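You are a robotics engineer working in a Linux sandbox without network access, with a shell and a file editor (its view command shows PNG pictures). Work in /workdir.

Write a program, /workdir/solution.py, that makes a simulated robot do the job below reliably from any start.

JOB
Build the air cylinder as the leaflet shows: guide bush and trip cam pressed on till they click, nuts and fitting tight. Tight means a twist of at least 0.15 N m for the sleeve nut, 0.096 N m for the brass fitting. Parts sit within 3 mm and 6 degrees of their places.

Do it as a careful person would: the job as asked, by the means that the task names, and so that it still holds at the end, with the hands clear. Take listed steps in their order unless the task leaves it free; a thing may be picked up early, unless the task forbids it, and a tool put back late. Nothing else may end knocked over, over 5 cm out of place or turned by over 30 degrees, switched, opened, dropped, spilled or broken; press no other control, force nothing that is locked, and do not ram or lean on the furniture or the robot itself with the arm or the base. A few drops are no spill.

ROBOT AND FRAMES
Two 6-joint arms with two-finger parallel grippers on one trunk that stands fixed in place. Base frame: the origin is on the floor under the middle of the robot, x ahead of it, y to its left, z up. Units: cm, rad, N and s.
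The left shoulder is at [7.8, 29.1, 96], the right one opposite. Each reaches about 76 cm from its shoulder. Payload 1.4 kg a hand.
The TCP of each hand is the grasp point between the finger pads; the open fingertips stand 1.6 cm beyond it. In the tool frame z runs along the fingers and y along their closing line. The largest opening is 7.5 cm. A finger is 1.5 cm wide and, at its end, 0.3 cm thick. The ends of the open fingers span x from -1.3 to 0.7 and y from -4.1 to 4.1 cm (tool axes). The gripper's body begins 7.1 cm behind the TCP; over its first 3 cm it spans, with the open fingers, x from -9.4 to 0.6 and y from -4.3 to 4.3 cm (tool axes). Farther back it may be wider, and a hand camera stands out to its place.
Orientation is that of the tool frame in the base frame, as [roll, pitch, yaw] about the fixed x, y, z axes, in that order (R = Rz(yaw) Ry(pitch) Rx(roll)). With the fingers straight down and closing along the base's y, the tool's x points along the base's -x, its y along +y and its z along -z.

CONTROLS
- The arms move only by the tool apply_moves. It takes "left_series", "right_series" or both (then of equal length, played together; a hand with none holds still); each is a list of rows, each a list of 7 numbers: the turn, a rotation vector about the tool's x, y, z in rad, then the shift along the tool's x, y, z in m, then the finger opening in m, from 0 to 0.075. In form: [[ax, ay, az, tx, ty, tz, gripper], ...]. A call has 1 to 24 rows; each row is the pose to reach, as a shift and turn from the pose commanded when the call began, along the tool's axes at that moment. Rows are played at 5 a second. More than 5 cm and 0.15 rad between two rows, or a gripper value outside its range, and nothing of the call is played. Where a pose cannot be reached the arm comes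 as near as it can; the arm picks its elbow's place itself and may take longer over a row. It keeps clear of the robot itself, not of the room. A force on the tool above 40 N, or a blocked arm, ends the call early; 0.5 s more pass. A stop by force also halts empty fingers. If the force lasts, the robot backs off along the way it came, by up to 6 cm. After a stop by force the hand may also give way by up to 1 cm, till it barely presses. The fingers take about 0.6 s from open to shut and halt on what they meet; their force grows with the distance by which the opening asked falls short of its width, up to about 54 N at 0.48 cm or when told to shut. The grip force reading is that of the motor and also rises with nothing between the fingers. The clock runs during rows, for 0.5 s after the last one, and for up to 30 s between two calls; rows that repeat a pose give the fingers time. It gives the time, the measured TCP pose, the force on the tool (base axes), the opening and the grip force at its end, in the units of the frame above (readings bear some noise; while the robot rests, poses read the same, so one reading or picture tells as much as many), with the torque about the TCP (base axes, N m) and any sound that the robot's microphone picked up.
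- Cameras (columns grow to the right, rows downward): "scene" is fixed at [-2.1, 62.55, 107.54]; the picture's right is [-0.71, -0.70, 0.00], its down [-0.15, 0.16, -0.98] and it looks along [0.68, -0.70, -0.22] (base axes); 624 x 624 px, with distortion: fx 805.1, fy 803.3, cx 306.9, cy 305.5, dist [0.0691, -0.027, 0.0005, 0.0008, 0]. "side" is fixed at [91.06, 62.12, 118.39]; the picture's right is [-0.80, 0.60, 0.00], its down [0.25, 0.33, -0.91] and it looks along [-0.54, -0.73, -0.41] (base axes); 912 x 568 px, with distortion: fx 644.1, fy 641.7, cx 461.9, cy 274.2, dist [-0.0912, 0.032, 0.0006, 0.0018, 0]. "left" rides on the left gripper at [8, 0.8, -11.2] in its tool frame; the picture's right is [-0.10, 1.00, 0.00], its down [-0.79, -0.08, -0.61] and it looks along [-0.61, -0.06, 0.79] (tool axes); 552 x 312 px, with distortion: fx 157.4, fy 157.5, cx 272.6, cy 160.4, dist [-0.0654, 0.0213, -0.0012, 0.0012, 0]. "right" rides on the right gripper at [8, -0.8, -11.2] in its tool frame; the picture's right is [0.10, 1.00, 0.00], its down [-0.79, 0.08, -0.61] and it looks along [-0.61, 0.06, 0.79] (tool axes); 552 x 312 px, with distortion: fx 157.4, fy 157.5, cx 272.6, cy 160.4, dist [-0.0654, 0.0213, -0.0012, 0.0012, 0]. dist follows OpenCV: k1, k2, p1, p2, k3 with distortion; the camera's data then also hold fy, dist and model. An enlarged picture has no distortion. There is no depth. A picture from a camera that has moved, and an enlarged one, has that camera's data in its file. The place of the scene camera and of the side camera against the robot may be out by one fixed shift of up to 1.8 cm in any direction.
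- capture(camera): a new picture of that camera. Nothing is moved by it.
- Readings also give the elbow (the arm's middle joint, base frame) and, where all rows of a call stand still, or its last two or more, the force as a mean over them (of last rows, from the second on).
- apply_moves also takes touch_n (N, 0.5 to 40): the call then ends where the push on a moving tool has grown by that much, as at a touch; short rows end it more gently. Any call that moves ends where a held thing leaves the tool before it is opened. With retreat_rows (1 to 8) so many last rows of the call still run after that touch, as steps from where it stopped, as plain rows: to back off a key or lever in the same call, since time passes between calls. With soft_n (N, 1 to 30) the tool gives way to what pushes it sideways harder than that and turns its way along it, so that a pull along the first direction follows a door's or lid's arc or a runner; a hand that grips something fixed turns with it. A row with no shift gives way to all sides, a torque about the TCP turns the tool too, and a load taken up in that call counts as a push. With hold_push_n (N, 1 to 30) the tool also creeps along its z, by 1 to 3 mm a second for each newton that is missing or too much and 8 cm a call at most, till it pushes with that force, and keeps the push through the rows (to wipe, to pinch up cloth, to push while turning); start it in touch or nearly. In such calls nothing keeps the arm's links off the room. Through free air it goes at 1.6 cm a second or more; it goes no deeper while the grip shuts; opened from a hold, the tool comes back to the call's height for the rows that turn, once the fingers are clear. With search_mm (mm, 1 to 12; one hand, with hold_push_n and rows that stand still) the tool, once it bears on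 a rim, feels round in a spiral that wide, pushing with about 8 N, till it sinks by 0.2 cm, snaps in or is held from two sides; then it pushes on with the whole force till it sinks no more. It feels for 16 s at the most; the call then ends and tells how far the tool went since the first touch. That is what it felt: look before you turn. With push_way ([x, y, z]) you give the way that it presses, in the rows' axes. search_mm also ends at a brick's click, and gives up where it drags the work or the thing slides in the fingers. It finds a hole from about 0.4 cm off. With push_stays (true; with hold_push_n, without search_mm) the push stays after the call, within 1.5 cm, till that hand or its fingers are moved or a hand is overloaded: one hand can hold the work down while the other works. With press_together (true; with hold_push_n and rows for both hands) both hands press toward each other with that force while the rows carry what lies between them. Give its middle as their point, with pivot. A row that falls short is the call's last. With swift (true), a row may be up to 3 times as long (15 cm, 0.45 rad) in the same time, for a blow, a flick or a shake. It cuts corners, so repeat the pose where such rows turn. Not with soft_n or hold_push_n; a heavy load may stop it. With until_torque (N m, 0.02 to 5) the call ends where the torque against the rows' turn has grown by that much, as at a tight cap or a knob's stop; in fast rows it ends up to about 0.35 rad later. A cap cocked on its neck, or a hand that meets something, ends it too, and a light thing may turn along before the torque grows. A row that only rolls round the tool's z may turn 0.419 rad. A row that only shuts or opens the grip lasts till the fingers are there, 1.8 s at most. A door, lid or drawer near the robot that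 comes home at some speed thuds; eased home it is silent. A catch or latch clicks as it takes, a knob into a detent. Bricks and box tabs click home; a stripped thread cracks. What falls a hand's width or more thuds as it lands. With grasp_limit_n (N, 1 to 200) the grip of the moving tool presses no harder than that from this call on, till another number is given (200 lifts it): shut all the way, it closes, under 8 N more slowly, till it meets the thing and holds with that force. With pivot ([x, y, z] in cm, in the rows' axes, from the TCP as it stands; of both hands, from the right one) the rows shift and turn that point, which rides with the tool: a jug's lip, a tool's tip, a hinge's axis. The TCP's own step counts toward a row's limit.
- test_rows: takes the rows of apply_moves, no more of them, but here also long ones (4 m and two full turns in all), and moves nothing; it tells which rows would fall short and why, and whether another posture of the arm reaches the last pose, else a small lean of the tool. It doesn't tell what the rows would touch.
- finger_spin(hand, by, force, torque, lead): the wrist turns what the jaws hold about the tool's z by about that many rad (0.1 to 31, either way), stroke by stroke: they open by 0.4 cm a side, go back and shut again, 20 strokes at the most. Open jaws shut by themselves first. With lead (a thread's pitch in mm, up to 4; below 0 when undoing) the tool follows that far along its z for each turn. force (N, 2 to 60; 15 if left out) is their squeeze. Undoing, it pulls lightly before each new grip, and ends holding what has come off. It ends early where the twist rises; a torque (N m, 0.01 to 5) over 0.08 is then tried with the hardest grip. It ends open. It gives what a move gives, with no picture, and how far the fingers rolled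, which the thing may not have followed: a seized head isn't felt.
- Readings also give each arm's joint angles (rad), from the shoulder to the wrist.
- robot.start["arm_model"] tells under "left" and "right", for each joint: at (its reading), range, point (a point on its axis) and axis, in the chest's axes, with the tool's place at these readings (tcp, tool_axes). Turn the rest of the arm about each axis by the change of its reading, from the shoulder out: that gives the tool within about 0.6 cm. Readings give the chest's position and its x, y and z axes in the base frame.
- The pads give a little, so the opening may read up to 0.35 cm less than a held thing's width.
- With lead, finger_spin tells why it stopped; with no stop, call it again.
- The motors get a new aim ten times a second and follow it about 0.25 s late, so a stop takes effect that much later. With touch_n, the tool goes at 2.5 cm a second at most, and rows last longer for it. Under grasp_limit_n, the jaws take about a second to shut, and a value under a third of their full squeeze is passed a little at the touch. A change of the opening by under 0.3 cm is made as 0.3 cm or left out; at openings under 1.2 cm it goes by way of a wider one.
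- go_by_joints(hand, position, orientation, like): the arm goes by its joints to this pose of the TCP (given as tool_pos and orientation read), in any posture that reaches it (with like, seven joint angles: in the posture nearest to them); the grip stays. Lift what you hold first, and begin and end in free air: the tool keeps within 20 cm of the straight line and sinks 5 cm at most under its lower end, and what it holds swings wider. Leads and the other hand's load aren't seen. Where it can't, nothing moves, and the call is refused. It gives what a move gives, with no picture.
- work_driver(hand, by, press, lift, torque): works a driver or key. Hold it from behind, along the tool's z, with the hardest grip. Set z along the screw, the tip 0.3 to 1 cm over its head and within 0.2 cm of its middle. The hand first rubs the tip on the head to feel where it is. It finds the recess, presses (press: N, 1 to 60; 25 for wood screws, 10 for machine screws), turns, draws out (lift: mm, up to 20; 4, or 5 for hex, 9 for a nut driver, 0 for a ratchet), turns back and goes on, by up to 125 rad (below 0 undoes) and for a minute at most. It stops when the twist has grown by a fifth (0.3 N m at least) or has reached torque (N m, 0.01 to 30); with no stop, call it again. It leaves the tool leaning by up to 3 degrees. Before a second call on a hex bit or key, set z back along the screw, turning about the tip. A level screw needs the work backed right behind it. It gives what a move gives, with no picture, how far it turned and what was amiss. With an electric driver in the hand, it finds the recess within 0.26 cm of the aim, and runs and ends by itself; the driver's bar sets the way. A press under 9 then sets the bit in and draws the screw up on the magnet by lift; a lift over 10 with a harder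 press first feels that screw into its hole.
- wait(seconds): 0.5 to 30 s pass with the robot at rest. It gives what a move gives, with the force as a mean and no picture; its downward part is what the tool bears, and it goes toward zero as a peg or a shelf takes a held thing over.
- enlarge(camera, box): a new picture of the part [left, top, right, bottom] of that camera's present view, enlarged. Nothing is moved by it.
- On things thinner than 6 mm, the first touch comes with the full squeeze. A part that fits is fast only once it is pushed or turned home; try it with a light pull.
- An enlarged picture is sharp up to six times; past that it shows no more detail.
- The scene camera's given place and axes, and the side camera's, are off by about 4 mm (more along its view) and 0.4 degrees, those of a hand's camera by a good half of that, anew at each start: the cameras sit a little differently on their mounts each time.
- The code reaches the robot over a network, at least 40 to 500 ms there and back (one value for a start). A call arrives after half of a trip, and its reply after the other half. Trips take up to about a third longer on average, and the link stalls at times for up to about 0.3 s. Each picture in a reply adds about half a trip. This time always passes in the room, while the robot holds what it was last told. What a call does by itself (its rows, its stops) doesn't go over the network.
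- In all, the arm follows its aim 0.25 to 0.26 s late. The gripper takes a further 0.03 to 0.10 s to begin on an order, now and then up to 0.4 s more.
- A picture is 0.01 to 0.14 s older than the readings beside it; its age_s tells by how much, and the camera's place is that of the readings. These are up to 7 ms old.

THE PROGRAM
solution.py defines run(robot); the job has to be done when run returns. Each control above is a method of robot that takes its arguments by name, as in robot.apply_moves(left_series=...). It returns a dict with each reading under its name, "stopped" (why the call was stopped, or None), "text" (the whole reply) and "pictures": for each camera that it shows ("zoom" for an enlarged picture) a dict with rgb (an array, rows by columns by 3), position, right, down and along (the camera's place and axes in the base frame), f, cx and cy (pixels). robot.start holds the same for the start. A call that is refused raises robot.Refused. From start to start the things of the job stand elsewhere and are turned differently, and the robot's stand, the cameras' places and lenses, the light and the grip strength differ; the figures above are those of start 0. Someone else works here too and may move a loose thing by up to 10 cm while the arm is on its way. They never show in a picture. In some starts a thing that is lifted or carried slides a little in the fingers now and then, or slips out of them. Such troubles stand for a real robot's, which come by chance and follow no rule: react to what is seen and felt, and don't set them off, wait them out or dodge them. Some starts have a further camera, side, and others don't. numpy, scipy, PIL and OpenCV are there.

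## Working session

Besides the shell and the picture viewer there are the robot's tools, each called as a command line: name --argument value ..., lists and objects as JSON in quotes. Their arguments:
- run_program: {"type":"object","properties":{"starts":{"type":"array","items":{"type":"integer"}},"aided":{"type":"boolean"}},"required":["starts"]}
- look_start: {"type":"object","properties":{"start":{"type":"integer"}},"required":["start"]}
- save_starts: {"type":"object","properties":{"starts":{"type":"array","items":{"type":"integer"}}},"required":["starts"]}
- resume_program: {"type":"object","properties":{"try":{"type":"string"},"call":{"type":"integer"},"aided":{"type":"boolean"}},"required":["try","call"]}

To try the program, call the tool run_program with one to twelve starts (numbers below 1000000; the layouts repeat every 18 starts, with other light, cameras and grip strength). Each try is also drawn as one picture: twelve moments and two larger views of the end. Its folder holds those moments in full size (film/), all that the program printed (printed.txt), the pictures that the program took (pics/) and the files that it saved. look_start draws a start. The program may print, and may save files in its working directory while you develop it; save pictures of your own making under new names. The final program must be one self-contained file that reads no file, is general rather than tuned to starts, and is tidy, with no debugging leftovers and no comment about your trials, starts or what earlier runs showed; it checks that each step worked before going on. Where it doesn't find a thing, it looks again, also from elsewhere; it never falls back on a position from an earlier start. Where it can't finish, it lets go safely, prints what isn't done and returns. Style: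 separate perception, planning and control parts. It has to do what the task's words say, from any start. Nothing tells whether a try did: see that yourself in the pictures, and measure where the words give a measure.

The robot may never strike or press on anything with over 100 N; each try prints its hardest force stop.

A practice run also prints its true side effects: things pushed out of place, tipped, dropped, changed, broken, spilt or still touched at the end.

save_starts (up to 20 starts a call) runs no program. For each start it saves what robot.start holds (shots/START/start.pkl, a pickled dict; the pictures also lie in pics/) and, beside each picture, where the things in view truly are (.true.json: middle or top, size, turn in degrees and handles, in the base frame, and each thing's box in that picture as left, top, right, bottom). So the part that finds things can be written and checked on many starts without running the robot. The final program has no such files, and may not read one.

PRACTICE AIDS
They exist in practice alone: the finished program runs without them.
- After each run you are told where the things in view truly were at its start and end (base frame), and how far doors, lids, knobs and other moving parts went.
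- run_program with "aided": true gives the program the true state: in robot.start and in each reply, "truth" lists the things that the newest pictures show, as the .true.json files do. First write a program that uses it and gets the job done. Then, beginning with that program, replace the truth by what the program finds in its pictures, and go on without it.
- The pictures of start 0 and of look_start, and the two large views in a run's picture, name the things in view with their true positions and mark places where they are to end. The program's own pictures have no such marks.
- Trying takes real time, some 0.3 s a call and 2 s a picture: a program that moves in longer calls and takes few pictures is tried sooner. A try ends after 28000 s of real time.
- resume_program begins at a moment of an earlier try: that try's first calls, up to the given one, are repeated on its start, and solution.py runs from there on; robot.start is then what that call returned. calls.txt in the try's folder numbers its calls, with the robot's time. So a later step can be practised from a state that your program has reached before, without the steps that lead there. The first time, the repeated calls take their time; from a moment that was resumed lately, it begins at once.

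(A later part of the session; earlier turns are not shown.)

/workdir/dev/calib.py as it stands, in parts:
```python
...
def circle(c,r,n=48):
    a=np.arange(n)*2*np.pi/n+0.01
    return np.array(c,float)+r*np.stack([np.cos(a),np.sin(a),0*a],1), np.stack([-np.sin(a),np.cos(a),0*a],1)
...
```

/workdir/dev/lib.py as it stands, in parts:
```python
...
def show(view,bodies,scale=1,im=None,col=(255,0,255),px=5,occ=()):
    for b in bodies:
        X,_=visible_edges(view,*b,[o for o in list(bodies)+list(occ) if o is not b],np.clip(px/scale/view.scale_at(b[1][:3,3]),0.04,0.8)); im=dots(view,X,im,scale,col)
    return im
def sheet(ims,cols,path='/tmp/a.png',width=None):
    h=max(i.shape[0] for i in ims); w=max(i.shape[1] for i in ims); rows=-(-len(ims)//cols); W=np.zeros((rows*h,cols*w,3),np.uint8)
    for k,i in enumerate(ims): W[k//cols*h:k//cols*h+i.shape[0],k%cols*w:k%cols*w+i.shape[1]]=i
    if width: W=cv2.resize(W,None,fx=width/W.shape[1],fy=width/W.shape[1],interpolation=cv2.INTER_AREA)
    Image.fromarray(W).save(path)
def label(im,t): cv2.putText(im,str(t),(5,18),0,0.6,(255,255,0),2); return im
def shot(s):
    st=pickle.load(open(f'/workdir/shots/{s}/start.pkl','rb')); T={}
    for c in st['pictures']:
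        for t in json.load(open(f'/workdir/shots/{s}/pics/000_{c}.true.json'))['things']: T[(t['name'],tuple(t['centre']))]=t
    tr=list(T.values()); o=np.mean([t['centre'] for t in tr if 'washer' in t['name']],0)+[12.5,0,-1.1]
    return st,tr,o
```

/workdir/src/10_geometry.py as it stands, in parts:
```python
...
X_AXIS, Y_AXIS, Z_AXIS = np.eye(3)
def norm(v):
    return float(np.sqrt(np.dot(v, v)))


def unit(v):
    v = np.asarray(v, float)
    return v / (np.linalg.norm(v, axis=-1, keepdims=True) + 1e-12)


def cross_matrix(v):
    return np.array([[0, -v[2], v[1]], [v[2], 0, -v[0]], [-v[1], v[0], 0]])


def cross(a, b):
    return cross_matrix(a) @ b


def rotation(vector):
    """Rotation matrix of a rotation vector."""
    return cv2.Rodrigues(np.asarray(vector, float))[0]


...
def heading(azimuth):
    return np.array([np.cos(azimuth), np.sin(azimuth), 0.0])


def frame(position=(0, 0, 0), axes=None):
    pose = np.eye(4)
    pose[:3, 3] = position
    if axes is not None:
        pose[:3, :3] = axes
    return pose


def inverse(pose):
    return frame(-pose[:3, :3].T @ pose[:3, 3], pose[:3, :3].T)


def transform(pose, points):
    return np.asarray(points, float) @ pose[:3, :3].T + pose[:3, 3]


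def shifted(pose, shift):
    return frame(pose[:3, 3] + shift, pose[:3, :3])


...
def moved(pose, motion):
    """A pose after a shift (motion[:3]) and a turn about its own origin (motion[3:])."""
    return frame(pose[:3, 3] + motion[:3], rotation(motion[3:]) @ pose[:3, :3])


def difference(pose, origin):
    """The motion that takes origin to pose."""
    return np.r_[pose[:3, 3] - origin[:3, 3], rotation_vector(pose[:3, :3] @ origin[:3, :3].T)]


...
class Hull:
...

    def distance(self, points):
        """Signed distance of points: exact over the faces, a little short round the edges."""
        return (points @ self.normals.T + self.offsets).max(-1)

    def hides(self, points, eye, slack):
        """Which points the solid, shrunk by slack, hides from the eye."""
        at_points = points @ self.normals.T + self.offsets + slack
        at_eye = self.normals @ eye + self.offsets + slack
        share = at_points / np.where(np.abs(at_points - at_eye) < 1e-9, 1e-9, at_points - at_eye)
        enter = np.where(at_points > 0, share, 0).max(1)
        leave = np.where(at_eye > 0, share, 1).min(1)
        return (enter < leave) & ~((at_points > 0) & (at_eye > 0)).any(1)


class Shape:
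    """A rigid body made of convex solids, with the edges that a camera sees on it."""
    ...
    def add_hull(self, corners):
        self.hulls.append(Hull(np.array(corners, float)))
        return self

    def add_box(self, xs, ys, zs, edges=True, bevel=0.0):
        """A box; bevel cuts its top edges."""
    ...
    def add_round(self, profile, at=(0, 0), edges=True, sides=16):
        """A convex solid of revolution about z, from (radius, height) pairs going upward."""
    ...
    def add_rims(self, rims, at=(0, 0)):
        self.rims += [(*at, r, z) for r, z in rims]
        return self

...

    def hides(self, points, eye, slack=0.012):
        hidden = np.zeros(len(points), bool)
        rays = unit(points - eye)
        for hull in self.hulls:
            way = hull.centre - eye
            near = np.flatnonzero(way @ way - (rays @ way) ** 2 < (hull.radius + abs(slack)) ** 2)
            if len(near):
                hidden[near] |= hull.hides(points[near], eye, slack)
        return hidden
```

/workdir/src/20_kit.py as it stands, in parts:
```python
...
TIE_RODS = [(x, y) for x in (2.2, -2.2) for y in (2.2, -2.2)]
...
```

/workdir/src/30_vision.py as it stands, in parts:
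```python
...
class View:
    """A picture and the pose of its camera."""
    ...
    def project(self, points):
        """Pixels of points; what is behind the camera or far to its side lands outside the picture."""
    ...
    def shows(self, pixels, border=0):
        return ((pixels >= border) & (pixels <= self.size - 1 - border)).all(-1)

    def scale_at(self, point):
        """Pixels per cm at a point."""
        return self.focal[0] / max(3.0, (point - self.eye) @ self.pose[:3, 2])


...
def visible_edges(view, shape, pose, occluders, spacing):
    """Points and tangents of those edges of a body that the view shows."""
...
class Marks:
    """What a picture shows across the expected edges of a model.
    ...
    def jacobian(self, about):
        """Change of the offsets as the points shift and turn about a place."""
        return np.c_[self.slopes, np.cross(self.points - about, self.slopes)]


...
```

View /tmp/a.png

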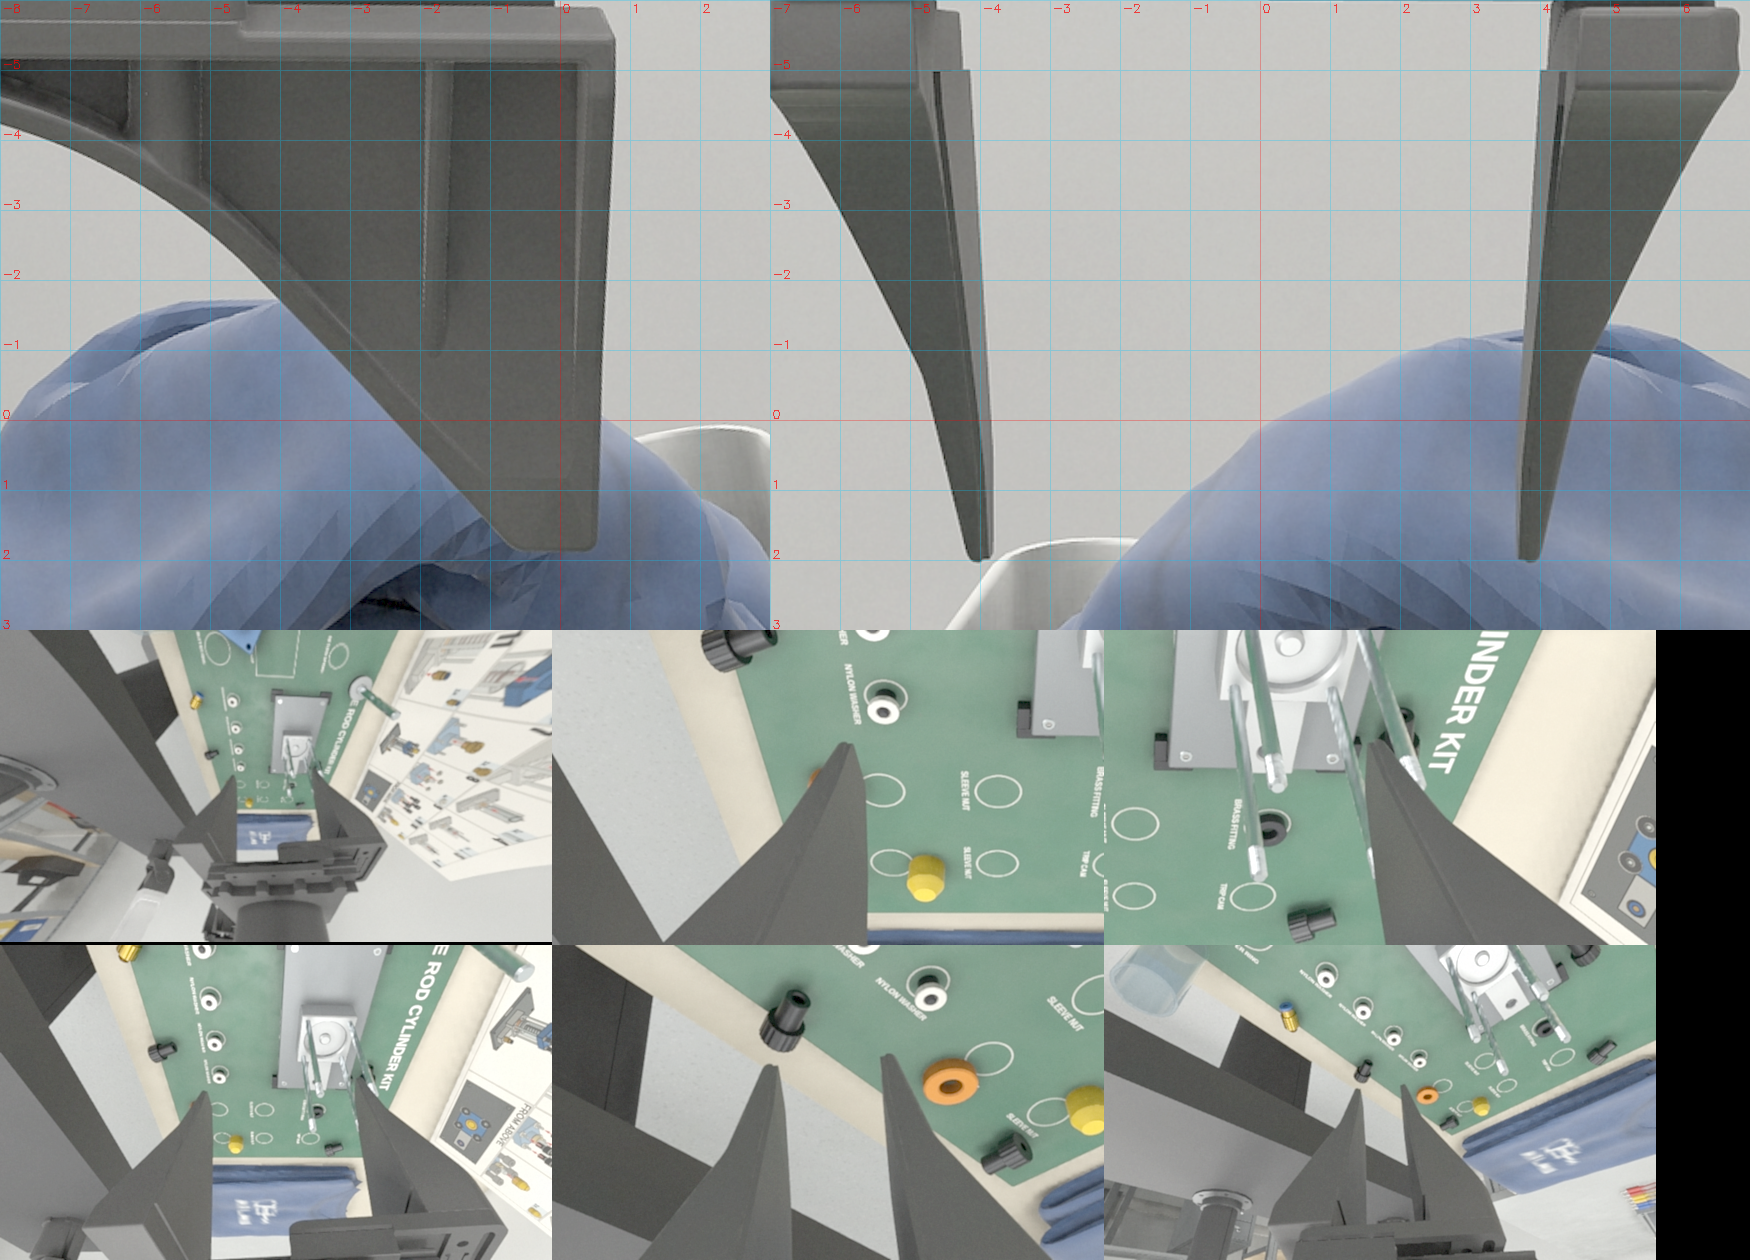

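```bash
cd /workdir; cat > /tmp/t5.py <<'E'
exec(open('/workdir/dev/lib.py').read())
Sp,res,o=pickle.load(open('dev/grip.pkl','rb'))
P0=dict(xb0=-.7,xf0=.5,ti0=0.,to0=.28, xb1=-2.25,xf1=.56,ti1=0.,to1=.68, xb2=-3.1,xf2=.6,ti2=.04,to2=.9, xb3=-4.4,xf3=.63,ti3=.11,to3=1.55,z2=-.95)
def make(P,g):
    sh=Shape(); zs=[1.6,0,P['z2'],-2.3]
    for s in(-1,1):
        L=[[(P[f'x{a}{i}'],s*(g/2+P[f't{b}{i}']),z) for a,b in('bi','fi','fo','bo')] for i,z in enumerate(zs)]
        for a,b in zip(L,L[1:]): sh.add_hull(a+b); sh.lines+=list(zip(a,b))
        sh.lines+=[(L[0][i],L[0][i-1]) for i in range(4)]
    return sh
def pts(sh):
    X=[];D=[]
    for a,b in sh.lines:
        a=np.array(a);b=np.array(b); X.append(a+(b-a)*np.linspace(.12,.88,8)[:,None]); D.append(np.tile(unit(b-a),(8,1)))
    return np.vstack(X),np.vstack(D)
keys=list(P0); P=dict(P0); Ts=[d['T'].copy() for d in res]; M=res[0]['mount'].copy(); M0=M.copy()
def outline(V,sh,X,T):
    # keep only silhouette points
    eye=transform(inverse(T),V.eye); return ~sh.hides(X,eye)
for tol in (.35,.3,.2,.15,.1,.06,.05,.05):
    J=[];r=[]; n=len(keys)+6+6*len(res)
    for k,d in enumerate(res):
        g=d['r']['left_grip_width']; sh=make(P,g); X,D=pts(sh); dX=[(pts(make({**P,q:P[q]+1e-3},g))[0]-X)/1e-3 for q in keys]
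        for p,side in [(d['sz'][1],1)]+[(p,0) for p in d['hz'][:-1]]:
            V=View(p,Sp if side else M); T=Ts[k] if side else np.eye(4); eye=transform(inverse(T),V.eye)
            nrm=unit(np.cross(D,X-eye)); far=lambda Y: Y+unit(Y-eye)*6
            sil=sh.hides(far(X+nrm*.03),eye,0)!=sh.hides(far(X-nrm*.03),eye,0)
            ok=sil&V.shows(V.project(transform(T,X)),5); W=transform(T,X[ok]); m=Marks(V,W,D[ok]@T[:3,:3].T,max(2,tol*V.scale_at(W.mean(0))))
            good=m.strengths[:,0]>0.4; Jv=np.zeros((ok.sum(),n))
            for i,dx in enumerate(dX): Jv[:,i]=((dx[ok]@T[:3,:3].T)*m.slopes).sum(1)
            if side: Jv[:,len(keys)+6+6*k:][:,:6]=m.jacobian(T[:3,3])
            else: Jv[:,len(keys):len(keys)+6]=-m.jacobian(M[:3,3])
            J.append(Jv[good]); r.append(m.offsets[good,0])
    J=np.vstack(J); r=np.concatenate(r); x=np.zeros(n)
    info=np.r_[[1/.01**2 if q in('ti0','xf0') else 1/.1**2 for q in keys],1/np.array([.2,.2,.2,.004,.004,.004])**2,np.tile(1/np.array([.3,.3,.3,.004,.004,.004])**2,len(res))]
    pr=np.r_[[P0[q]-P[q] for q in keys],difference(M0,M),np.concatenate([difference(d['T'],T) for d,T in zip(res,Ts)])]
    for it in range(8):
        w=1/(1+((r-J@x)/(tol*12))**2); x=np.linalg.solve(J.T@(J*w[:,None])+np.diag(info),J.T@(w*r)+info*pr)
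    for i,q in enumerate(keys): P[q]+=x[i]
    M=moved(M,x[len(keys):][:6]); Ts=[moved(T,x[len(keys)+6+6*k:][:6]) for k,T in enumerate(Ts)]
    print(tol,len(r),np.median(abs(r-J@x)))
print({k:round(float(v),2) for k,v in P.items()}); print(difference(M,M0))
for d,T in zip(res,Ts): print(difference(T,d['T']@M0@inverse(M)))
ims=[]
for k,p in [(0,0),(0,1),(5,0)]:
    d=res[k]; ims.append(show(View(d['hz'][p],M),[(make(P,d['r']['left_grip_width']),np.eye(4))],1,px=8))
for k in (0,1,5):
    d=res[k]; ims.append(cv2.resize(show(View(d['sz'][1],Sp),[(make(P,d['r']['left_grip_width']),Ts[k])],1,px=8),(552,346)))
sheet(ims,3)
E
python /tmp/t5.py
```

```text
0.35 1526 0.5887678210418286
0.3 1688 0.3356653742507355
0.2 1702 0.25769488313675304
0.15 1702 0.2349140367517761
0.1 1702 0.22108544978636388
0.06 1694 0.22303537841973092
0.05 1666 0.21122741376266008
0.05 1662 0.2087463117239991
{'xb0': -0.6, 'xf0': 0.49, 'ti0': 0.01, 'to0': 0.29, 'xb1': -2.03, 'xf1': 0.49, 'ti1': 0.01, 'to1': 0.57, 'xb2': -3.04, 'xf2': 0.5, 'ti2': 0.09, 'to2': 0.77, 'xb3': -4.09, 'xf3': 0.5, 'ti3': 0.15, 'to3': 1.26, 'z2': -1.12}
[ 0.321  0.016 -0.329 -0.002  0.    -0.001]
[-0.028 -0.108  0.008  0.002 -0.002 -0.002]
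[-0.333 -0.098 -0.03   0.002 -0.003  0.001]
[ 0.114 -0.305 -0.397 -0.002  0.003  0.   ]
[-0.043  0.13  -0.073 -0.001 -0.001  0.001]
[-0.251  0.391 -0.164 -0.    -0.004 -0.   ]
[-0.152  0.264 -0.14  -0.003 -0.007  0.001]
[-0.233 -0.144  0.062 -0.005 -0.001 -0.002]
```

View /tmp/a.png

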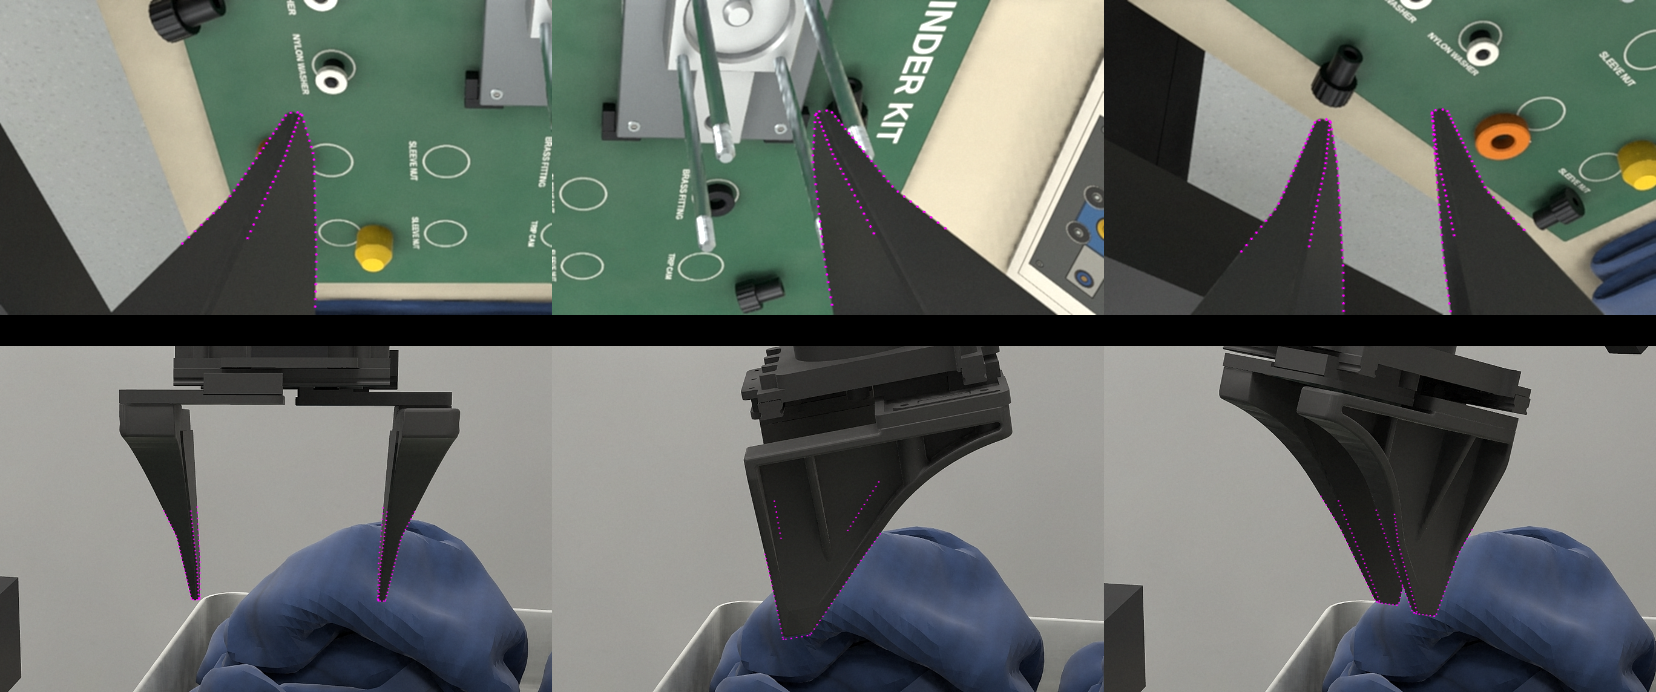

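```bash
cd /workdir
cat > src/25_parts.py <<'E'


class Kind:
    """One sort of part, as it sits in the cylinder: z points up and the origin is at half its height.

    solids are profiles of (radius, height over the foot); rims are further circles to be seen on
    it; bands (low, high, width) are where it may be gripped; rests are the tilts from upright at
    which it lies still on a flat top.
    """

    def __init__(self, name, colour, solids, rims, bands, rests, squeeze=15):
        self.name, self.colour, self.rests, self.squeeze = name, np.array(colour, float), rests, squeeze
        self.height = solids[-1][-1][1]
        half = self.height / 2
        self.shape = Shape().add_rims([(r, z - half) for r, z in rims])
        for profile in solids:
            self.shape.add_round([(r, z - half) for r, z in profile])
        self.bands = [(low - half, high - half, width) for low, high, width in bands]
        self.spins = np.radians(np.arange(0, 360, 15))
        self.round = True

    @property
    def corners(self):
        return np.vstack([hull.corners for hull in self.shape.hulls])

    @property
    def radius(self):
        return float(np.linalg.norm(self.corners, axis=1).max())

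    def standing(self, x, y, foot):
        return frame((x, y, foot + self.height / 2))


def front_cap():
    cap = Kind("front cap", (55, 95, 160), [[(1.3, 2.0), (1.3, 3.2)]], [(0.93, 3.2), (0.83, 0)], [(0, 1.9, 5.8)],
               (UPRIGHT, FLAT, INVERTED), 25)
    cap.shape.add_box((-2.9, 2.9), (-2.9, 2.9), (-1.6, 0.4), bevel=0.1)
    for at in TIE_RODS:
        cap.shape.add_rims([(0.41, 0.4), (0.35, -1.6)], at)
    cap.spins, cap.round = np.radians([0, 90, 180, 270]), False
    return cap


UPRIGHT, FLAT, INVERTED = 0.0, np.pi / 2, np.pi
RING = Kind("buffer ring", (215, 120, 45), [[(1.5, 0), (1.6, 0.1), (1.6, 0.9), (1.5, 1.0)]],
            [(0.75, 1.0), (0.75, 0)], [(0.1, 0.9, 3.2)], (UPRIGHT, FLAT), 8)
BARREL = Kind("barrel", (120, 145, 150), [[(2.2, 0), (2.2, 8.4)]], [(1.97, 8.4), (1.97, 0)], [(0.2, 8.2, 4.4)],
              (UPRIGHT, FLAT))
PISTON = Kind("piston", (150, 152, 152), [[(1.85, 0), (1.85, 0.3), (1.85, 0.9), (1.85, 1.2)],
                                          [(0.825, 1.2), (0.825, 1.7)], [(0.58, 1.7), (0.58, 12.22), (0.4, 12.4)]],
              [], [(4.0, 12.2, 1.16)], (UPRIGHT, FLAT, FLAT + 0.11), 30)
SPRING = Kind("spring", (170, 45, 45), [[(1.2, 0), (1.2, 5.9)]], [], [(0.1, 5.8, 2.4)], (UPRIGHT, FLAT), 10)
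CAP = front_cap()
BUSH = Kind("guide bush", (170, 135, 50), [[(0.78, 0), (0.78, 1.0)], [(1.15, 1.0), (1.15, 1.9)]],
            [(0.65, 1.9), (0.65, 0)], [(1.0, 1.9, 2.3)], (UPRIGHT, FLAT, INVERTED), 20)
WASHER = Kind("washer", (225, 225, 220), [[(0.8, 0), (0.8, 0.4)]], [(0.36, 0.4), (0.36, 0)], [(0, 0.4, 1.6)],
              (UPRIGHT,))
NUT = Kind("sleeve nut", (35, 36, 38), [[(0.7, 0), (0.7, 1.8)], [(1.1, 1.8), (1.1, 3.0)]],
           [(0.43, 0), (0.33, 3.0)], [(1.8, 3.0, 2.2)], (UPRIGHT, FLAT, INVERTED), 20)
CAM = Kind("trip cam", (215, 185, 40), [[(1.2, 0), (1.2, 1.6), (0.7, 2.4)]], [(0.75, 0)], [(0, 1.6, 2.4)],
           (UPRIGHT, FLAT, INVERTED), 20)
FITTING = Kind("brass fitting", (170, 135, 50), [[(0.45, 0), (0.45, 0.7)], [(0.9, 0.7), (0.9, 2.3)],
                                                 [(0.75, 2.3), (0.75, 3.0)], [(0.7, 3.0), (0.7, 3.3)]],
               [], [(0.7, 2.3, 1.8)], (UPRIGHT, FLAT, INVERTED), 20)
E
cat >> dev/lib.py <<'E'
KINDS={'buffer ring':RING,'cylinder barrel':BARREL,'rodded piston':PISTON,'return spring':SPRING,'front cap':CAP,'guide bush':BUSH,'nylon washer':WASHER,'sleeve nut':NUT,'trip cam':CAM,'brass fitting':FITTING}
def rpose(r,h): return frame(r[h+'_tool_pos'],Rotation.from_euler('xyz',r[h+'_orientation']).as_matrix())
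def crop(V,X,rad,out=200,bodies=()):
    u=V.project(X); s=max(8,rad*V.scale_at(X)); k=out/(2*s)
    im=cv2.warpAffine(V.rgb,np.array([[k,0,out/2-k*u[0]],[0,k,out/2-k*u[1]]]),(out,out),flags=cv2.INTER_CUBIC)
    for b in bodies:
        P,_=visible_edges(V,*b,[],rad/25)
        for q in (V.project(P)-u)*k+out/2:
            if abs(q).max()<2e3: cv2.circle(im,(int(q[0]*16),int(q[1]*16)),8,(255,0,255),-1,cv2.LINE_AA,4)
    return im
E
cat > /tmp/t6.py <<'E'
exec(open('/workdir/dev/lib.py').read())
F=pickle.load(open('dev/fixed.pkl','rb')); print(type(F), list(F)[:3])
ims=[]
for s in (0,1,3,4,7,12,14,2,8):
    st,tr,o=shot(s); V=View(st['pictures']['side'],F[s,'side'])
    for t in tr:
        if t['tilt']>5 and (t['name']!='sleeve nut' or s in(0,14)) and (t['name']!='brass fitting' or s<4):
            T=frame(np.array(t['centre'])-o,rotation(Z_AXIS*np.radians(t['yaw']))@rotation(Y_AXIS*np.radians(t['tilt'])))
            k=KINDS[t['name']]; ims.append(label(crop(V,T[:3,3],k.radius*1.5,200,[(k.shape,T)]),f"{s} y{t['yaw']:.0f} t{t['tilt']}"))
sheet(ims,9)
E
python /tmp/t6.py
```

```text
<class 'dict'> [(0, 'scene'), (0, 'side'), (1, 'scene')]Traceback (most recent call last):
  File "/tmp/t6.py", line 9, in <module>
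    k=KINDS[t['name']]; ims.append(label(crop(V,T[:3,3],k.radius*1.5,200,[(k.shape,T)]),f"{s} y{t['yaw']:.0f} t{t['tilt']}"))
                                         ~~~~^^^^^^^^^^^^^^^^^^^^^^^^^^^^^^^^^^^^^^^^^^
  File "<string>", line 29, in crop
  File "/workdir/src/30_vision.py", line 30, in project
    local = (np.asarray(points, float) - self.eye) @ self.pose[:3, :3]
                                         ^^^^^^^^
  File "/workdir/src/30_vision.py", line 26, in eye
    return self.pose[:3, 3]
           ~~~~~~~~~^^^^^^^
TypeError: tuple indices must be integers or slices, not tuple
```

View /tmp/a.png

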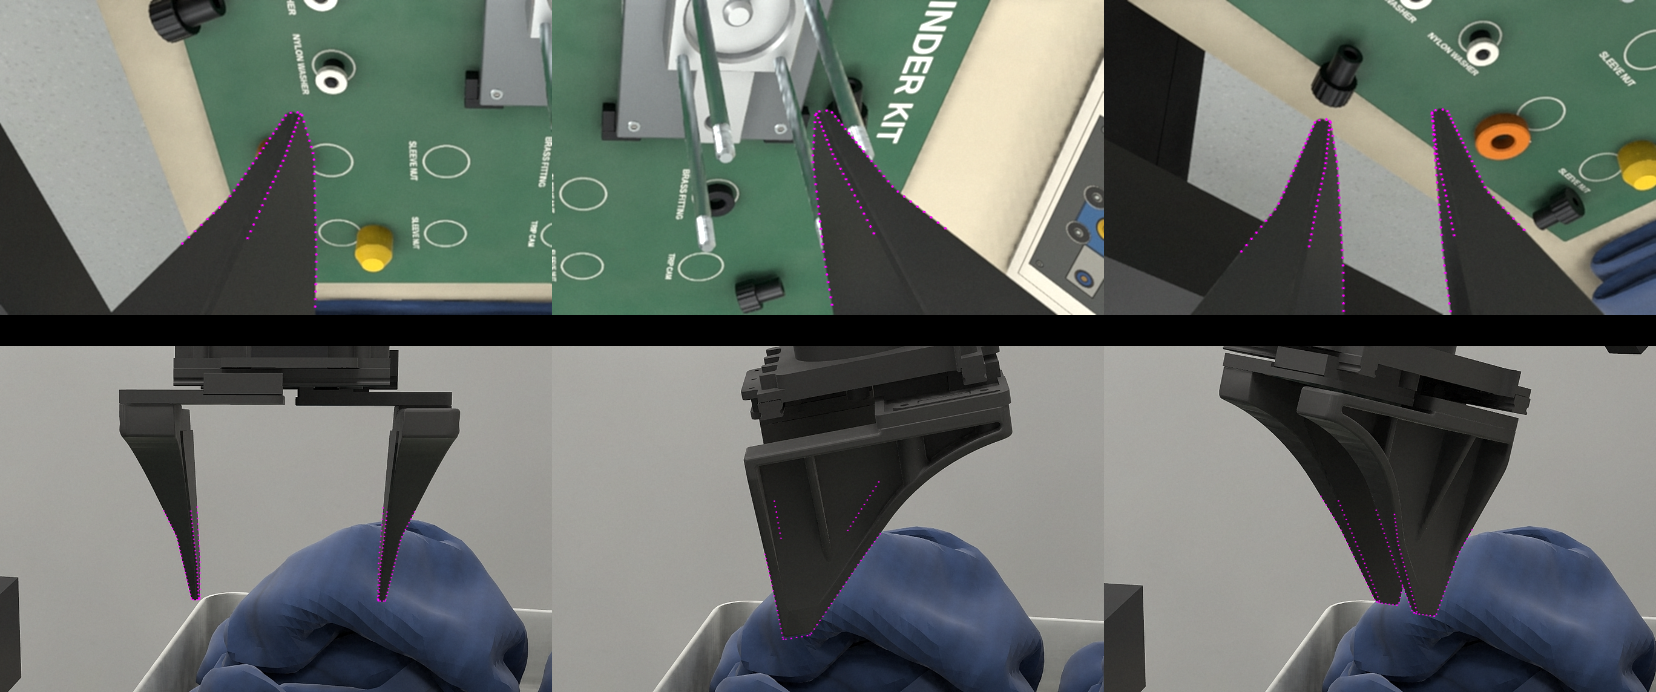

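```bash
cd /workdir; python - <<'E'
import pickle
F=pickle.load(open('dev/fixed.pkl','rb')); print(F[0,'side'])
E
sed -i "s/F\[s,'side'\])/F[s,'side'][0])/" /tmp/t6.py; python /tmp/t6.py
```

```text
(array([[-8.02772411e-01,  2.48459222e-01, -5.42055782e-01,
         3.21293651e+01],
       [ 5.96285293e-01,  3.33655966e-01, -7.30148989e-01,
         6.06057522e+01],
       [-5.52103996e-04, -9.09363355e-01, -4.16002384e-01,
         4.34594444e+01],
       [ 0.00000000e+00,  0.00000000e+00,  0.00000000e+00,
         1.00000000e+00]]), 0.6576130267380889)
<class 'dict'> [(0, 'scene'), (0, 'side'), (1, 'scene')]
```

View /tmp/a.png

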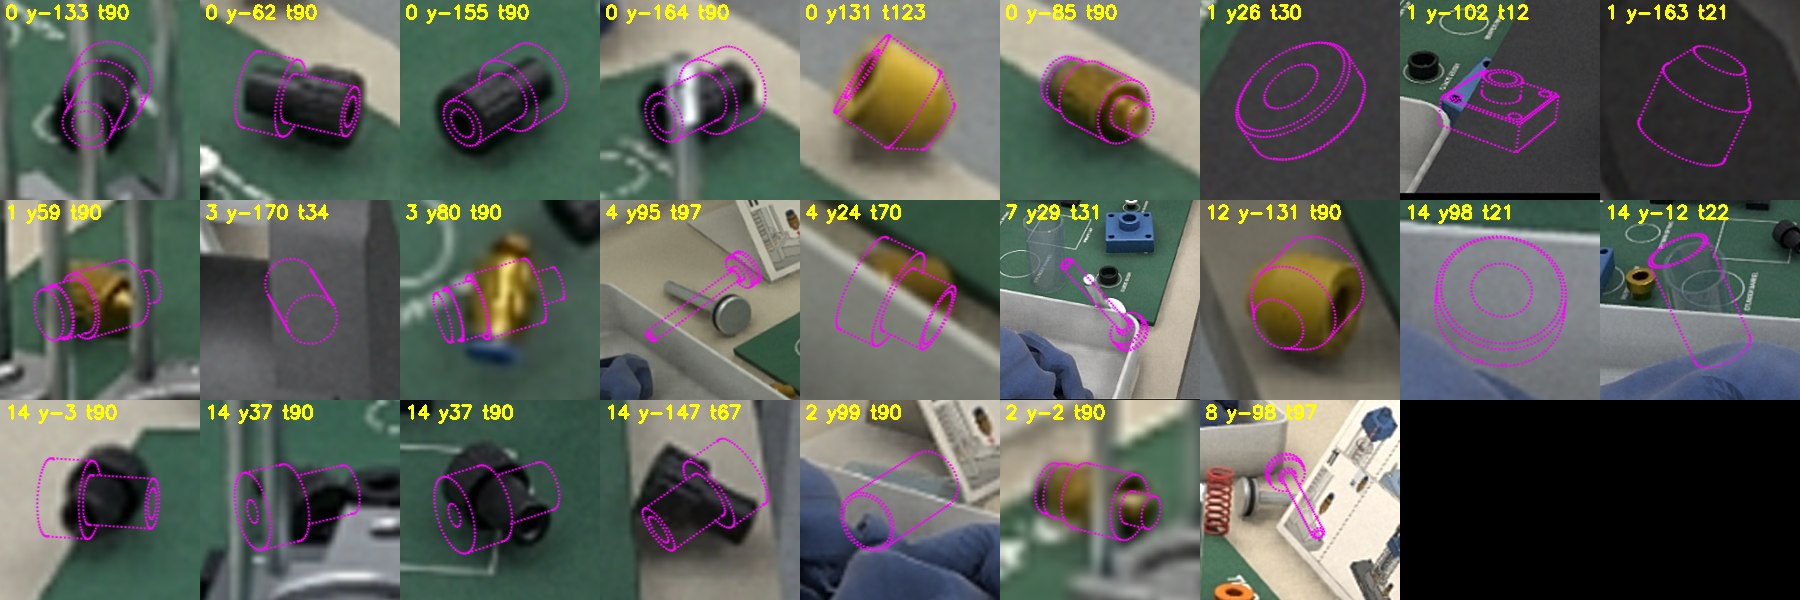

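```bash
cd /workdir; python - <<'E'
import re
p='src/10_geometry.py'; s=open(p).read()
s=s.replace('''    def distance(self, points):
        """Signed distance of points: exact over the faces, a little short round the edges."""
        return (points @ self.normals.T + self.offsets).max(-1)
''','''    def distance(self, points):
        """Signed distance of points: exact over the faces, a little short round the edges."""
        return (points @ self.normals.T + self.offsets).max(-1)

    def skin(self, spacing):
        """The corners, and points spread over the surface."""
        points = []
        for a, b, c in self.triangles:
            count = int(2 * max(norm(b - a), norm(c - a)) / spacing) + 1
            u, v = np.triu_indices(count + 1)
            points.append(a + np.outer(u, b - a) / count + np.outer(count - v, c - a) / count)
        points = np.vstack(points)
        points = points[np.argsort(-np.linalg.norm(points - self.centre, axis=1))]
        return points[np.unique(np.floor(points / spacing + 0.31), axis=0, return_index=True)[1]]
''')
s=s.replace('"""The corners, and points spread over the surface."""','"""Points spread over the surface."""')
s=s.replace('''    def hides(self, points, eye, slack=0.012):
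        hidden''','''    def skin(self, spacing):
        return np.vstack([hull.skin(spacing) for hull in self.hulls])

    def hides(self, points, eye, slack=0.012):
        hidden''')
s+='''

class Balls:
    """A body made of balls."""

    def __init__(self, centres, radii):
        self.centres, self.radii = centres, radii

    def hides(self, points, eye, slack=0.0):
        rays, ways = points - eye, self.centres - eye
        lengths = (rays ** 2).sum(1)[:, None]
        share = np.clip(rays @ ways.T / lengths, 0, 1)
        gaps = (ways ** 2).sum(1) - 2 * share * (rays @ ways.T) + share ** 2 * lengths
        return (gaps < (self.radii - slack) ** 2).any(1)
'''
open(p,'w').write(s)
E
cat > src/27_hand.py <<'E'


# The hand in its tool frame. A finger's section is (z, back x, front x, inner y, outer y), with y
# counted outward from the pad.
FINGER_SECTIONS = [(1.6, -0.6, 0.49, 0.0, 0.29), (0.0, -2.03, 0.5, 0.01, 0.57), (-1.12, -3.04, 0.5, 0.09, 0.77),
                   (-2.3, -4.09, 0.5, 0.15, 1.26), (-3.7, -5.9, 0.55, 0.22, 2.0), (-4.9, -9.3, 0.6, 0.28, 2.65),
                   (-6.7, -9.3, 0.6, 0.3, 2.7)]
FINGERTIP, FULL_OPENING = 1.6, 7.5


def finger_shape(side):
    """A finger, with the edges that make its outline for the hand's own camera."""
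    finger = Shape()
    levels = [[(back, side * inner, z), (front, side * outer, z), (front, side * inner, z), (back, side * outer, z)]
              for z, back, front, inner, outer in FINGER_SECTIONS]
    for low, high in zip(levels, levels[1:]):
        finger.add_hull(low + high)
    finger.lines = [(low[i], high[i]) for low, high in zip(levels[:3], levels[1:]) for i in (0, 1)]
    finger.lines += [(levels[0][2], levels[0][0]), (levels[0][2], levels[0][1])]
    return finger


def palm_shape():
    palm = Shape().add_box((-9.4, 0.6), (-4.3, 4.3), (-8.4, -6.2), edges=False)
    palm.add_box((-9.3, -7.0), (-1.5, 1.5), (-10.8, -8.4), edges=False)
    return palm.add_round([(2.9, -19.2), (2.9, -8.4)], (-4.4, 0), edges=False, sides=10)


def camera_arm_shape(offset):
    """The hand's camera on its stalk, offset along the closing line."""
    stalk = Shape().add_box((-1.5, 7.5), sorted((-0.5 * offset, 1.7 * offset)), (-12.9, -11.7), edges=False)
    return stalk.add_hull([(x, offset + y, z) for y in (-1.3, 1.3)
                           for x, z in ((8.1, -13.8), (10.3, -12.2), (9.1, -10.4), (7.0, -11.9))])


FINGERS, PALM = {side: finger_shape(side) for side in (-1, 1)}, palm_shape()


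def finger_bodies(pose, opening):
    return [(finger, pose @ frame((0, side * opening / 2, 0))) for side, finger in FINGERS.items()]
E
cat > src/50_kinematics.py <<'E'

# =============================================================================================
# Planning: the arms' kinematics
# =============================================================================================

class Chain:
    """Nominal kinematics of one arm in the base frame.

    Its six angles are azimuth, shoulder, elbow, wrist pitch, wrist yaw and roll; the last two are
    zero when the tool lies in the arm's plane with its x toward the robot.
    """

    def __init__(self, model, chest):
        foot, shoulder, _, elbow, wrist, on_yaw, on_roll = np.array(model["point"], float)
        at, axes = np.array(model["at"], float), np.array(model["axis"], float)
        radial = unit((shoulder - foot) * [1, 1, 0])
        self.base = chest + [foot[0], foot[1], shoulder[2]]
        self.offset = (shoulder - foot) @ radial
        self.upper, self.fore = norm(elbow - shoulder), norm(wrist - elbow)
        self.crank = at[1] + at[3] - np.arctan2((wrist - elbow) @ radial, (wrist - elbow)[2])
        hub = on_roll + axes[6] * ((on_yaw - on_roll) @ axes[6])
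        self.neck = norm(hub - wrist)
        self.tcp = np.array(model["tool_axes"], float) @ (np.array(model["tcp"], float) - hub)
        limits = np.array(model["range"], float)[[0, 1, 3, 4, 5, 6]]
        limits[0] = sorted(limits[0] * np.sign(axes[0][2]))
        limits[4] -= limits[4].mean()
        limits[2, 0] = self.crank + 0.2
        self.low, self.high = limits.T

    def links(self, angles):
        """A point on each joint's axis, these axes, and the tool's pose."""
        radial, lateral = heading(angles[0]), heading(angles[0] + np.pi / 2)
        leans = np.cumsum(angles[1:4]) - [0, self.crank, 0]
        ways = np.outer(np.sin(leans), radial) + np.outer(np.cos(leans), Z_AXIS)
        shoulder = self.base + self.offset * radial
        elbow, wrist, hub = shoulder + np.cumsum(ways * [[self.upper], [self.fore], [self.neck]], 0)
        inward = cross(lateral, ways[2])
        axes = np.array([inward, lateral, ways[2]]).T @ rotation(X_AXIS * angles[4]) @ rotation(Z_AXIS * angles[5])
        return (np.array([self.base, shoulder, elbow, wrist, hub, hub]),
                np.array([Z_AXIS, lateral, lateral, lateral, inward, axes[:, 2]]), frame(hub + axes @ self.tcp, axes))

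    def pose(self, angles):
        return self.links(angles)[2]

    def angles(self, poses):
        """The angles for one or many tool poses, whatever the limits; beyond reach the elbow's is negative."""
        x, y, z = poses[..., :3, 0], poses[..., :3, 1], poses[..., :3, 2]
        hub = poses[..., :3, 3] - poses[..., :3, :3] @ self.tcp - self.base
        azimuth = np.arctan2(hub[..., 1], hub[..., 0])
        cos, sin = np.cos(azimuth), np.sin(azimuth)
        pitch = np.arctan2(z[..., 0] * cos + z[..., 1] * sin, z[..., 2]) % (2 * np.pi)
        yaw = np.arcsin(np.clip(z[..., 0] * sin - z[..., 1] * cos, -1, 1))
        inward = np.stack([np.cos(pitch) * cos, np.cos(pitch) * sin, -np.sin(pitch)], -1)
        roll = np.arctan2(-(y * inward).sum(-1), (x * inward).sum(-1))
        out = np.hypot(hub[..., 0], hub[..., 1]) - self.offset - self.neck * np.sin(pitch)
        up = hub[..., 2] - self.neck * np.cos(pitch)
        cosine = (out * out + up * up - self.upper ** 2 - self.fore ** 2) / (2 * self.upper * self.fore)
        bend = np.arccos(np.clip(cosine, -1, 1))
        shoulder = np.arctan2(out, up) - np.arctan2(self.fore * np.sin(bend), self.upper + self.fore * np.cos(bend))
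        elbow = bend + self.crank
        return np.stack([azimuth, shoulder, np.where(cosine < 1, elbow, -cosine), pitch - shoulder - elbow, yaw, roll], -1)

    def leeway(self, angles):
        """How far the angles are from their limits."""
        return np.minimum(angles - self.low, self.high - angles).min(-1)


class Kinematics:
    """Where an arm's tool truly is in the kit frame, learnt from what the hand's camera sees.

    The errors are: an offset and a sag under the hand's weight for each joint, a shift and turn of
    the arm's base, and a shift and turn of the tool. What the last sighting leaves unexplained is
    kept as a local correction that fades with the distance from that posture.
    """

    SPREADS = np.r_[0.02, 0.02, 0.02, 0.07, 0.05, 0.04, 0, 2e-4, 2e-4, 1e-3, 1e-3, 1e-3,
                    2.5, 2.5, 1.5, 0.006, 0.012, 0.012, 0.1, 0.1, 0.1, 0.003, 0.003, 0.003]
    SLACK = np.diag(np.r_[[0.05] * 3, [0.002] * 3] ** 2)
    HAND_CENTRE, FADE = (-3.5, 0, -12), 0.6

    def __init__(self, chain, kit_origin):
        self.chain, self.kit_origin = chain, kit_origin
        self.errors, self.covariance = np.zeros(24), np.diag(self.SPREADS ** 2)
        self.sightings = []
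        self.local_angles, self.local_error = np.zeros(6), np.zeros(6)
        self._apply_errors()

    def _apply_errors(self):
        base = self.chain.base
        self.base = moved(frame(base - self.kit_origin), self.errors[12:18]) @ frame(-base)
        self.tool = moved(np.eye(4), self.errors[18:])

    def _levers(self, angles):
        points, axes, pose = self.chain.links(angles)
        arms = transform(pose, self.HAND_CENTRE) - points
        return axes[:, 1] * arms[:, 0] - axes[:, 0] * arms[:, 1]

    def _bias(self, angles):
        return self.errors[:6] + self.errors[6:12] * self._levers(angles)

    def _local(self, angles):
        return self.local_error * np.exp(-np.sum((angles - self.local_angles) ** 2) / self.FADE ** 2)

    def links(self, angles):
        """As Chain.links, for read angles, in the kit frame."""
        points, axes, pose = self.chain.links(angles + self._bias(angles))
        return transform(self.base, points), axes @ self.base[:3, :3].T, self.base @ pose @ self.tool

    def pose(self, angles):
        return moved(self.links(angles)[2], self._local(angles))

    def rough_angles(self, poses):
        return self.chain.angles(inverse(self.base) @ poses @ inverse(self.tool)) - self.errors[:6]

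    def angles(self, pose):
        """The angles to be read when the tool is truly at a pose."""
        angles = self.rough_angles(pose)
        for _ in range(2):
            angles = self.rough_angles(moved(pose, -self._local(angles))) + self.errors[:6] - self._bias(angles)
        return angles

    def leeway(self, angles):
        return np.minimum(self.chain.leeway(angles), self.chain.leeway(angles + self.errors[:6]) + 0.02)

    def _jacobian(self, angles):
        points, axes, pose = self.links(angles)
        joints = np.c_[np.cross(axes, pose[:3, 3] - points), axes].T
        base = np.eye(6)
        base[:3, 3:] = -cross_matrix(pose[:3, 3] - points[0])
        return pose, np.c_[joints, joints * self._levers(angles), base, np.kron(np.eye(2), pose[:3, :3])]

    def uncertainty(self, angles):
        jacobian = self._jacobian(angles)[1]
        return jacobian @ self.covariance @ jacobian.T + self.SLACK

    def learn(self, angles, pose, covariance):
        """Takes in that the tool was seen at a pose while the joints read these angles."""
        others = [seen for seen in self.sightings if np.abs(seen[0] - angles).max() > 0.08]
        self.sightings = others[-50:] + [(angles, pose, np.linalg.inv(covariance + self.SLACK))]
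        for _ in range(3 if len(self.sightings) < 4 else 1):
            information, pull = np.eye(24), -self.errors / np.maximum(self.SPREADS, 1e-9)
            for seen_angles, seen_pose, weight in self.sightings:
                expected, jacobian = self._jacobian(seen_angles)
                jacobian, miss = jacobian * self.SPREADS, difference(seen_pose, expected)
                weight = weight / max(1.0, np.sqrt(miss @ weight @ miss / 50)) if len(self.sightings) > 5 else weight
                information += jacobian.T @ weight @ jacobian
                pull += jacobian.T @ weight @ miss
            self.errors = self.errors + self.SPREADS * np.linalg.solve(information, pull)
            self.covariance = np.linalg.inv(information) * np.outer(self.SPREADS, self.SPREADS)
            self._apply_errors()
        self.local_angles, self.local_error = angles, difference(pose, self.links(angles)[2])


def tool_axes(azimuth, tilt):
    """Tool orientation with a level closing line, whose fingers lean by tilt from straight down toward azimuth."""
    return rotation(Z_AXIS * azimuth) @ rotation(Y_AXIS * (np.pi - tilt))
E
cat > /tmp/t7.py <<'E'
exec(open('/workdir/dev/lib.py').read())
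D=pickle.load(open('dev/armdata.pkl','rb'))
for s in D:
    o,L=D[s]; st=shot(s)[0]
    for h in('left','right'):
        ch=Chain(st['arm_model'][h],np.array(st['chest position'])); K=Kinematics(ch,o); E=[]; Z=[]; t=time.time()
        for l in [l for l in L if l['h']==h and l['share']>0.5]:
            q=ch.angles(l['Tr']); assert abs(difference(ch.pose(q),l['Tr'])).max()<1e-6; T=shifted(l['T'],-o); e=difference(T,K.pose(q)); E.append(norm(e[:3])); Z.append(np.sqrt(e@np.linalg.solve(K.uncertainty(q),e)/6))
            K.learn(q,T,np.diag([.06]*3+[.002]*3)**2); assert abs(K.angles(T)-q).max()<1e-4,K.angles(T)-q
        print(s,h,np.round(E,2),'\n   z',np.round(Z,1),round(time.time()-t,2))
print([len(f.skin(.35)) for f in FINGERS.values()],len(PALM.skin(.6)))
E
python /tmp/t7.py
```

```text
9 left [0.92 0.17 0.23 0.08 0.29 0.13 0.04 0.05 0.19 0.32 0.09 0.03 0.16 0.06 0.1  0.03 0.17 0.05 0.12 0.16 0.07 0.44] 
   z [0.6 0.6 0.6 1.  1.2 0.8 1.  0.7 1.1 1.8 0.7 0.8 1.3 0.6 0.8 0.3 1.8 0.8 1.3 1.3 1.  4.1] 0.37
9 right [1.7  0.06 0.21 0.16 3.44 0.83 0.55 0.7  0.49 0.16 0.13 0.29 0.34 0.13 0.12 0.16 0.08 0.05 0.22 0.09 0.1 ] 
   z [ 0.5  0.3  0.9  1.  16.2  4.1  3.3  4.4  2.7  1.4  0.8  1.9  2.5  1.2  1.3  1.4  1.3  0.8  1.5  1.3  1. ] 0.29
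10 left [0.17 0.17 0.41 0.03 0.03 0.11 0.18 0.16 0.09 0.13 0.21 0.1  0.18 0.12 0.14] 
   z [0.5 0.5 1.1 0.6 0.5 0.8 1.2 1.3 0.9 1.1 1.2 0.9 1.4 1.  1.2] 0.18
10 right [0.9  0.38 0.1  0.11 0.11 0.09 0.11 0.19] 
   z [0.8 0.9 0.6 0.8 0.7 0.7 0.6 1.3] 0.07
11 left [0.62 0.46 0.06 0.08 0.12 0.13 0.04 0.11 0.12 0.04 0.18 0.14 0.1  0.09 0.08 0.16 0.1  0.12 0.06 0.14 0.12 0.12] 
   z [0.5 1.3 0.6 0.8 0.6 1.2 0.5 0.8 0.9 0.5 1.4 1.  1.  0.7 0.7 1.3 1.  1.5 0.5 1.2 1.2 1.3] 0.31
11 right [0.66 0.5  0.17 0.13 0.35 0.22 0.13 0.15 0.15 0.18 0.17 0.16 0.06 0.21 0.08 0.14 0.05 0.21 0.12 0.11] 
   z [0.5 1.  1.  0.9 1.2 1.2 1.1 1.  1.1 1.5 1.4 1.2 1.3 1.5 0.8 1.1 0.7 1.6 1.2 1.2] 0.27
[2031, 1953] 1566
```

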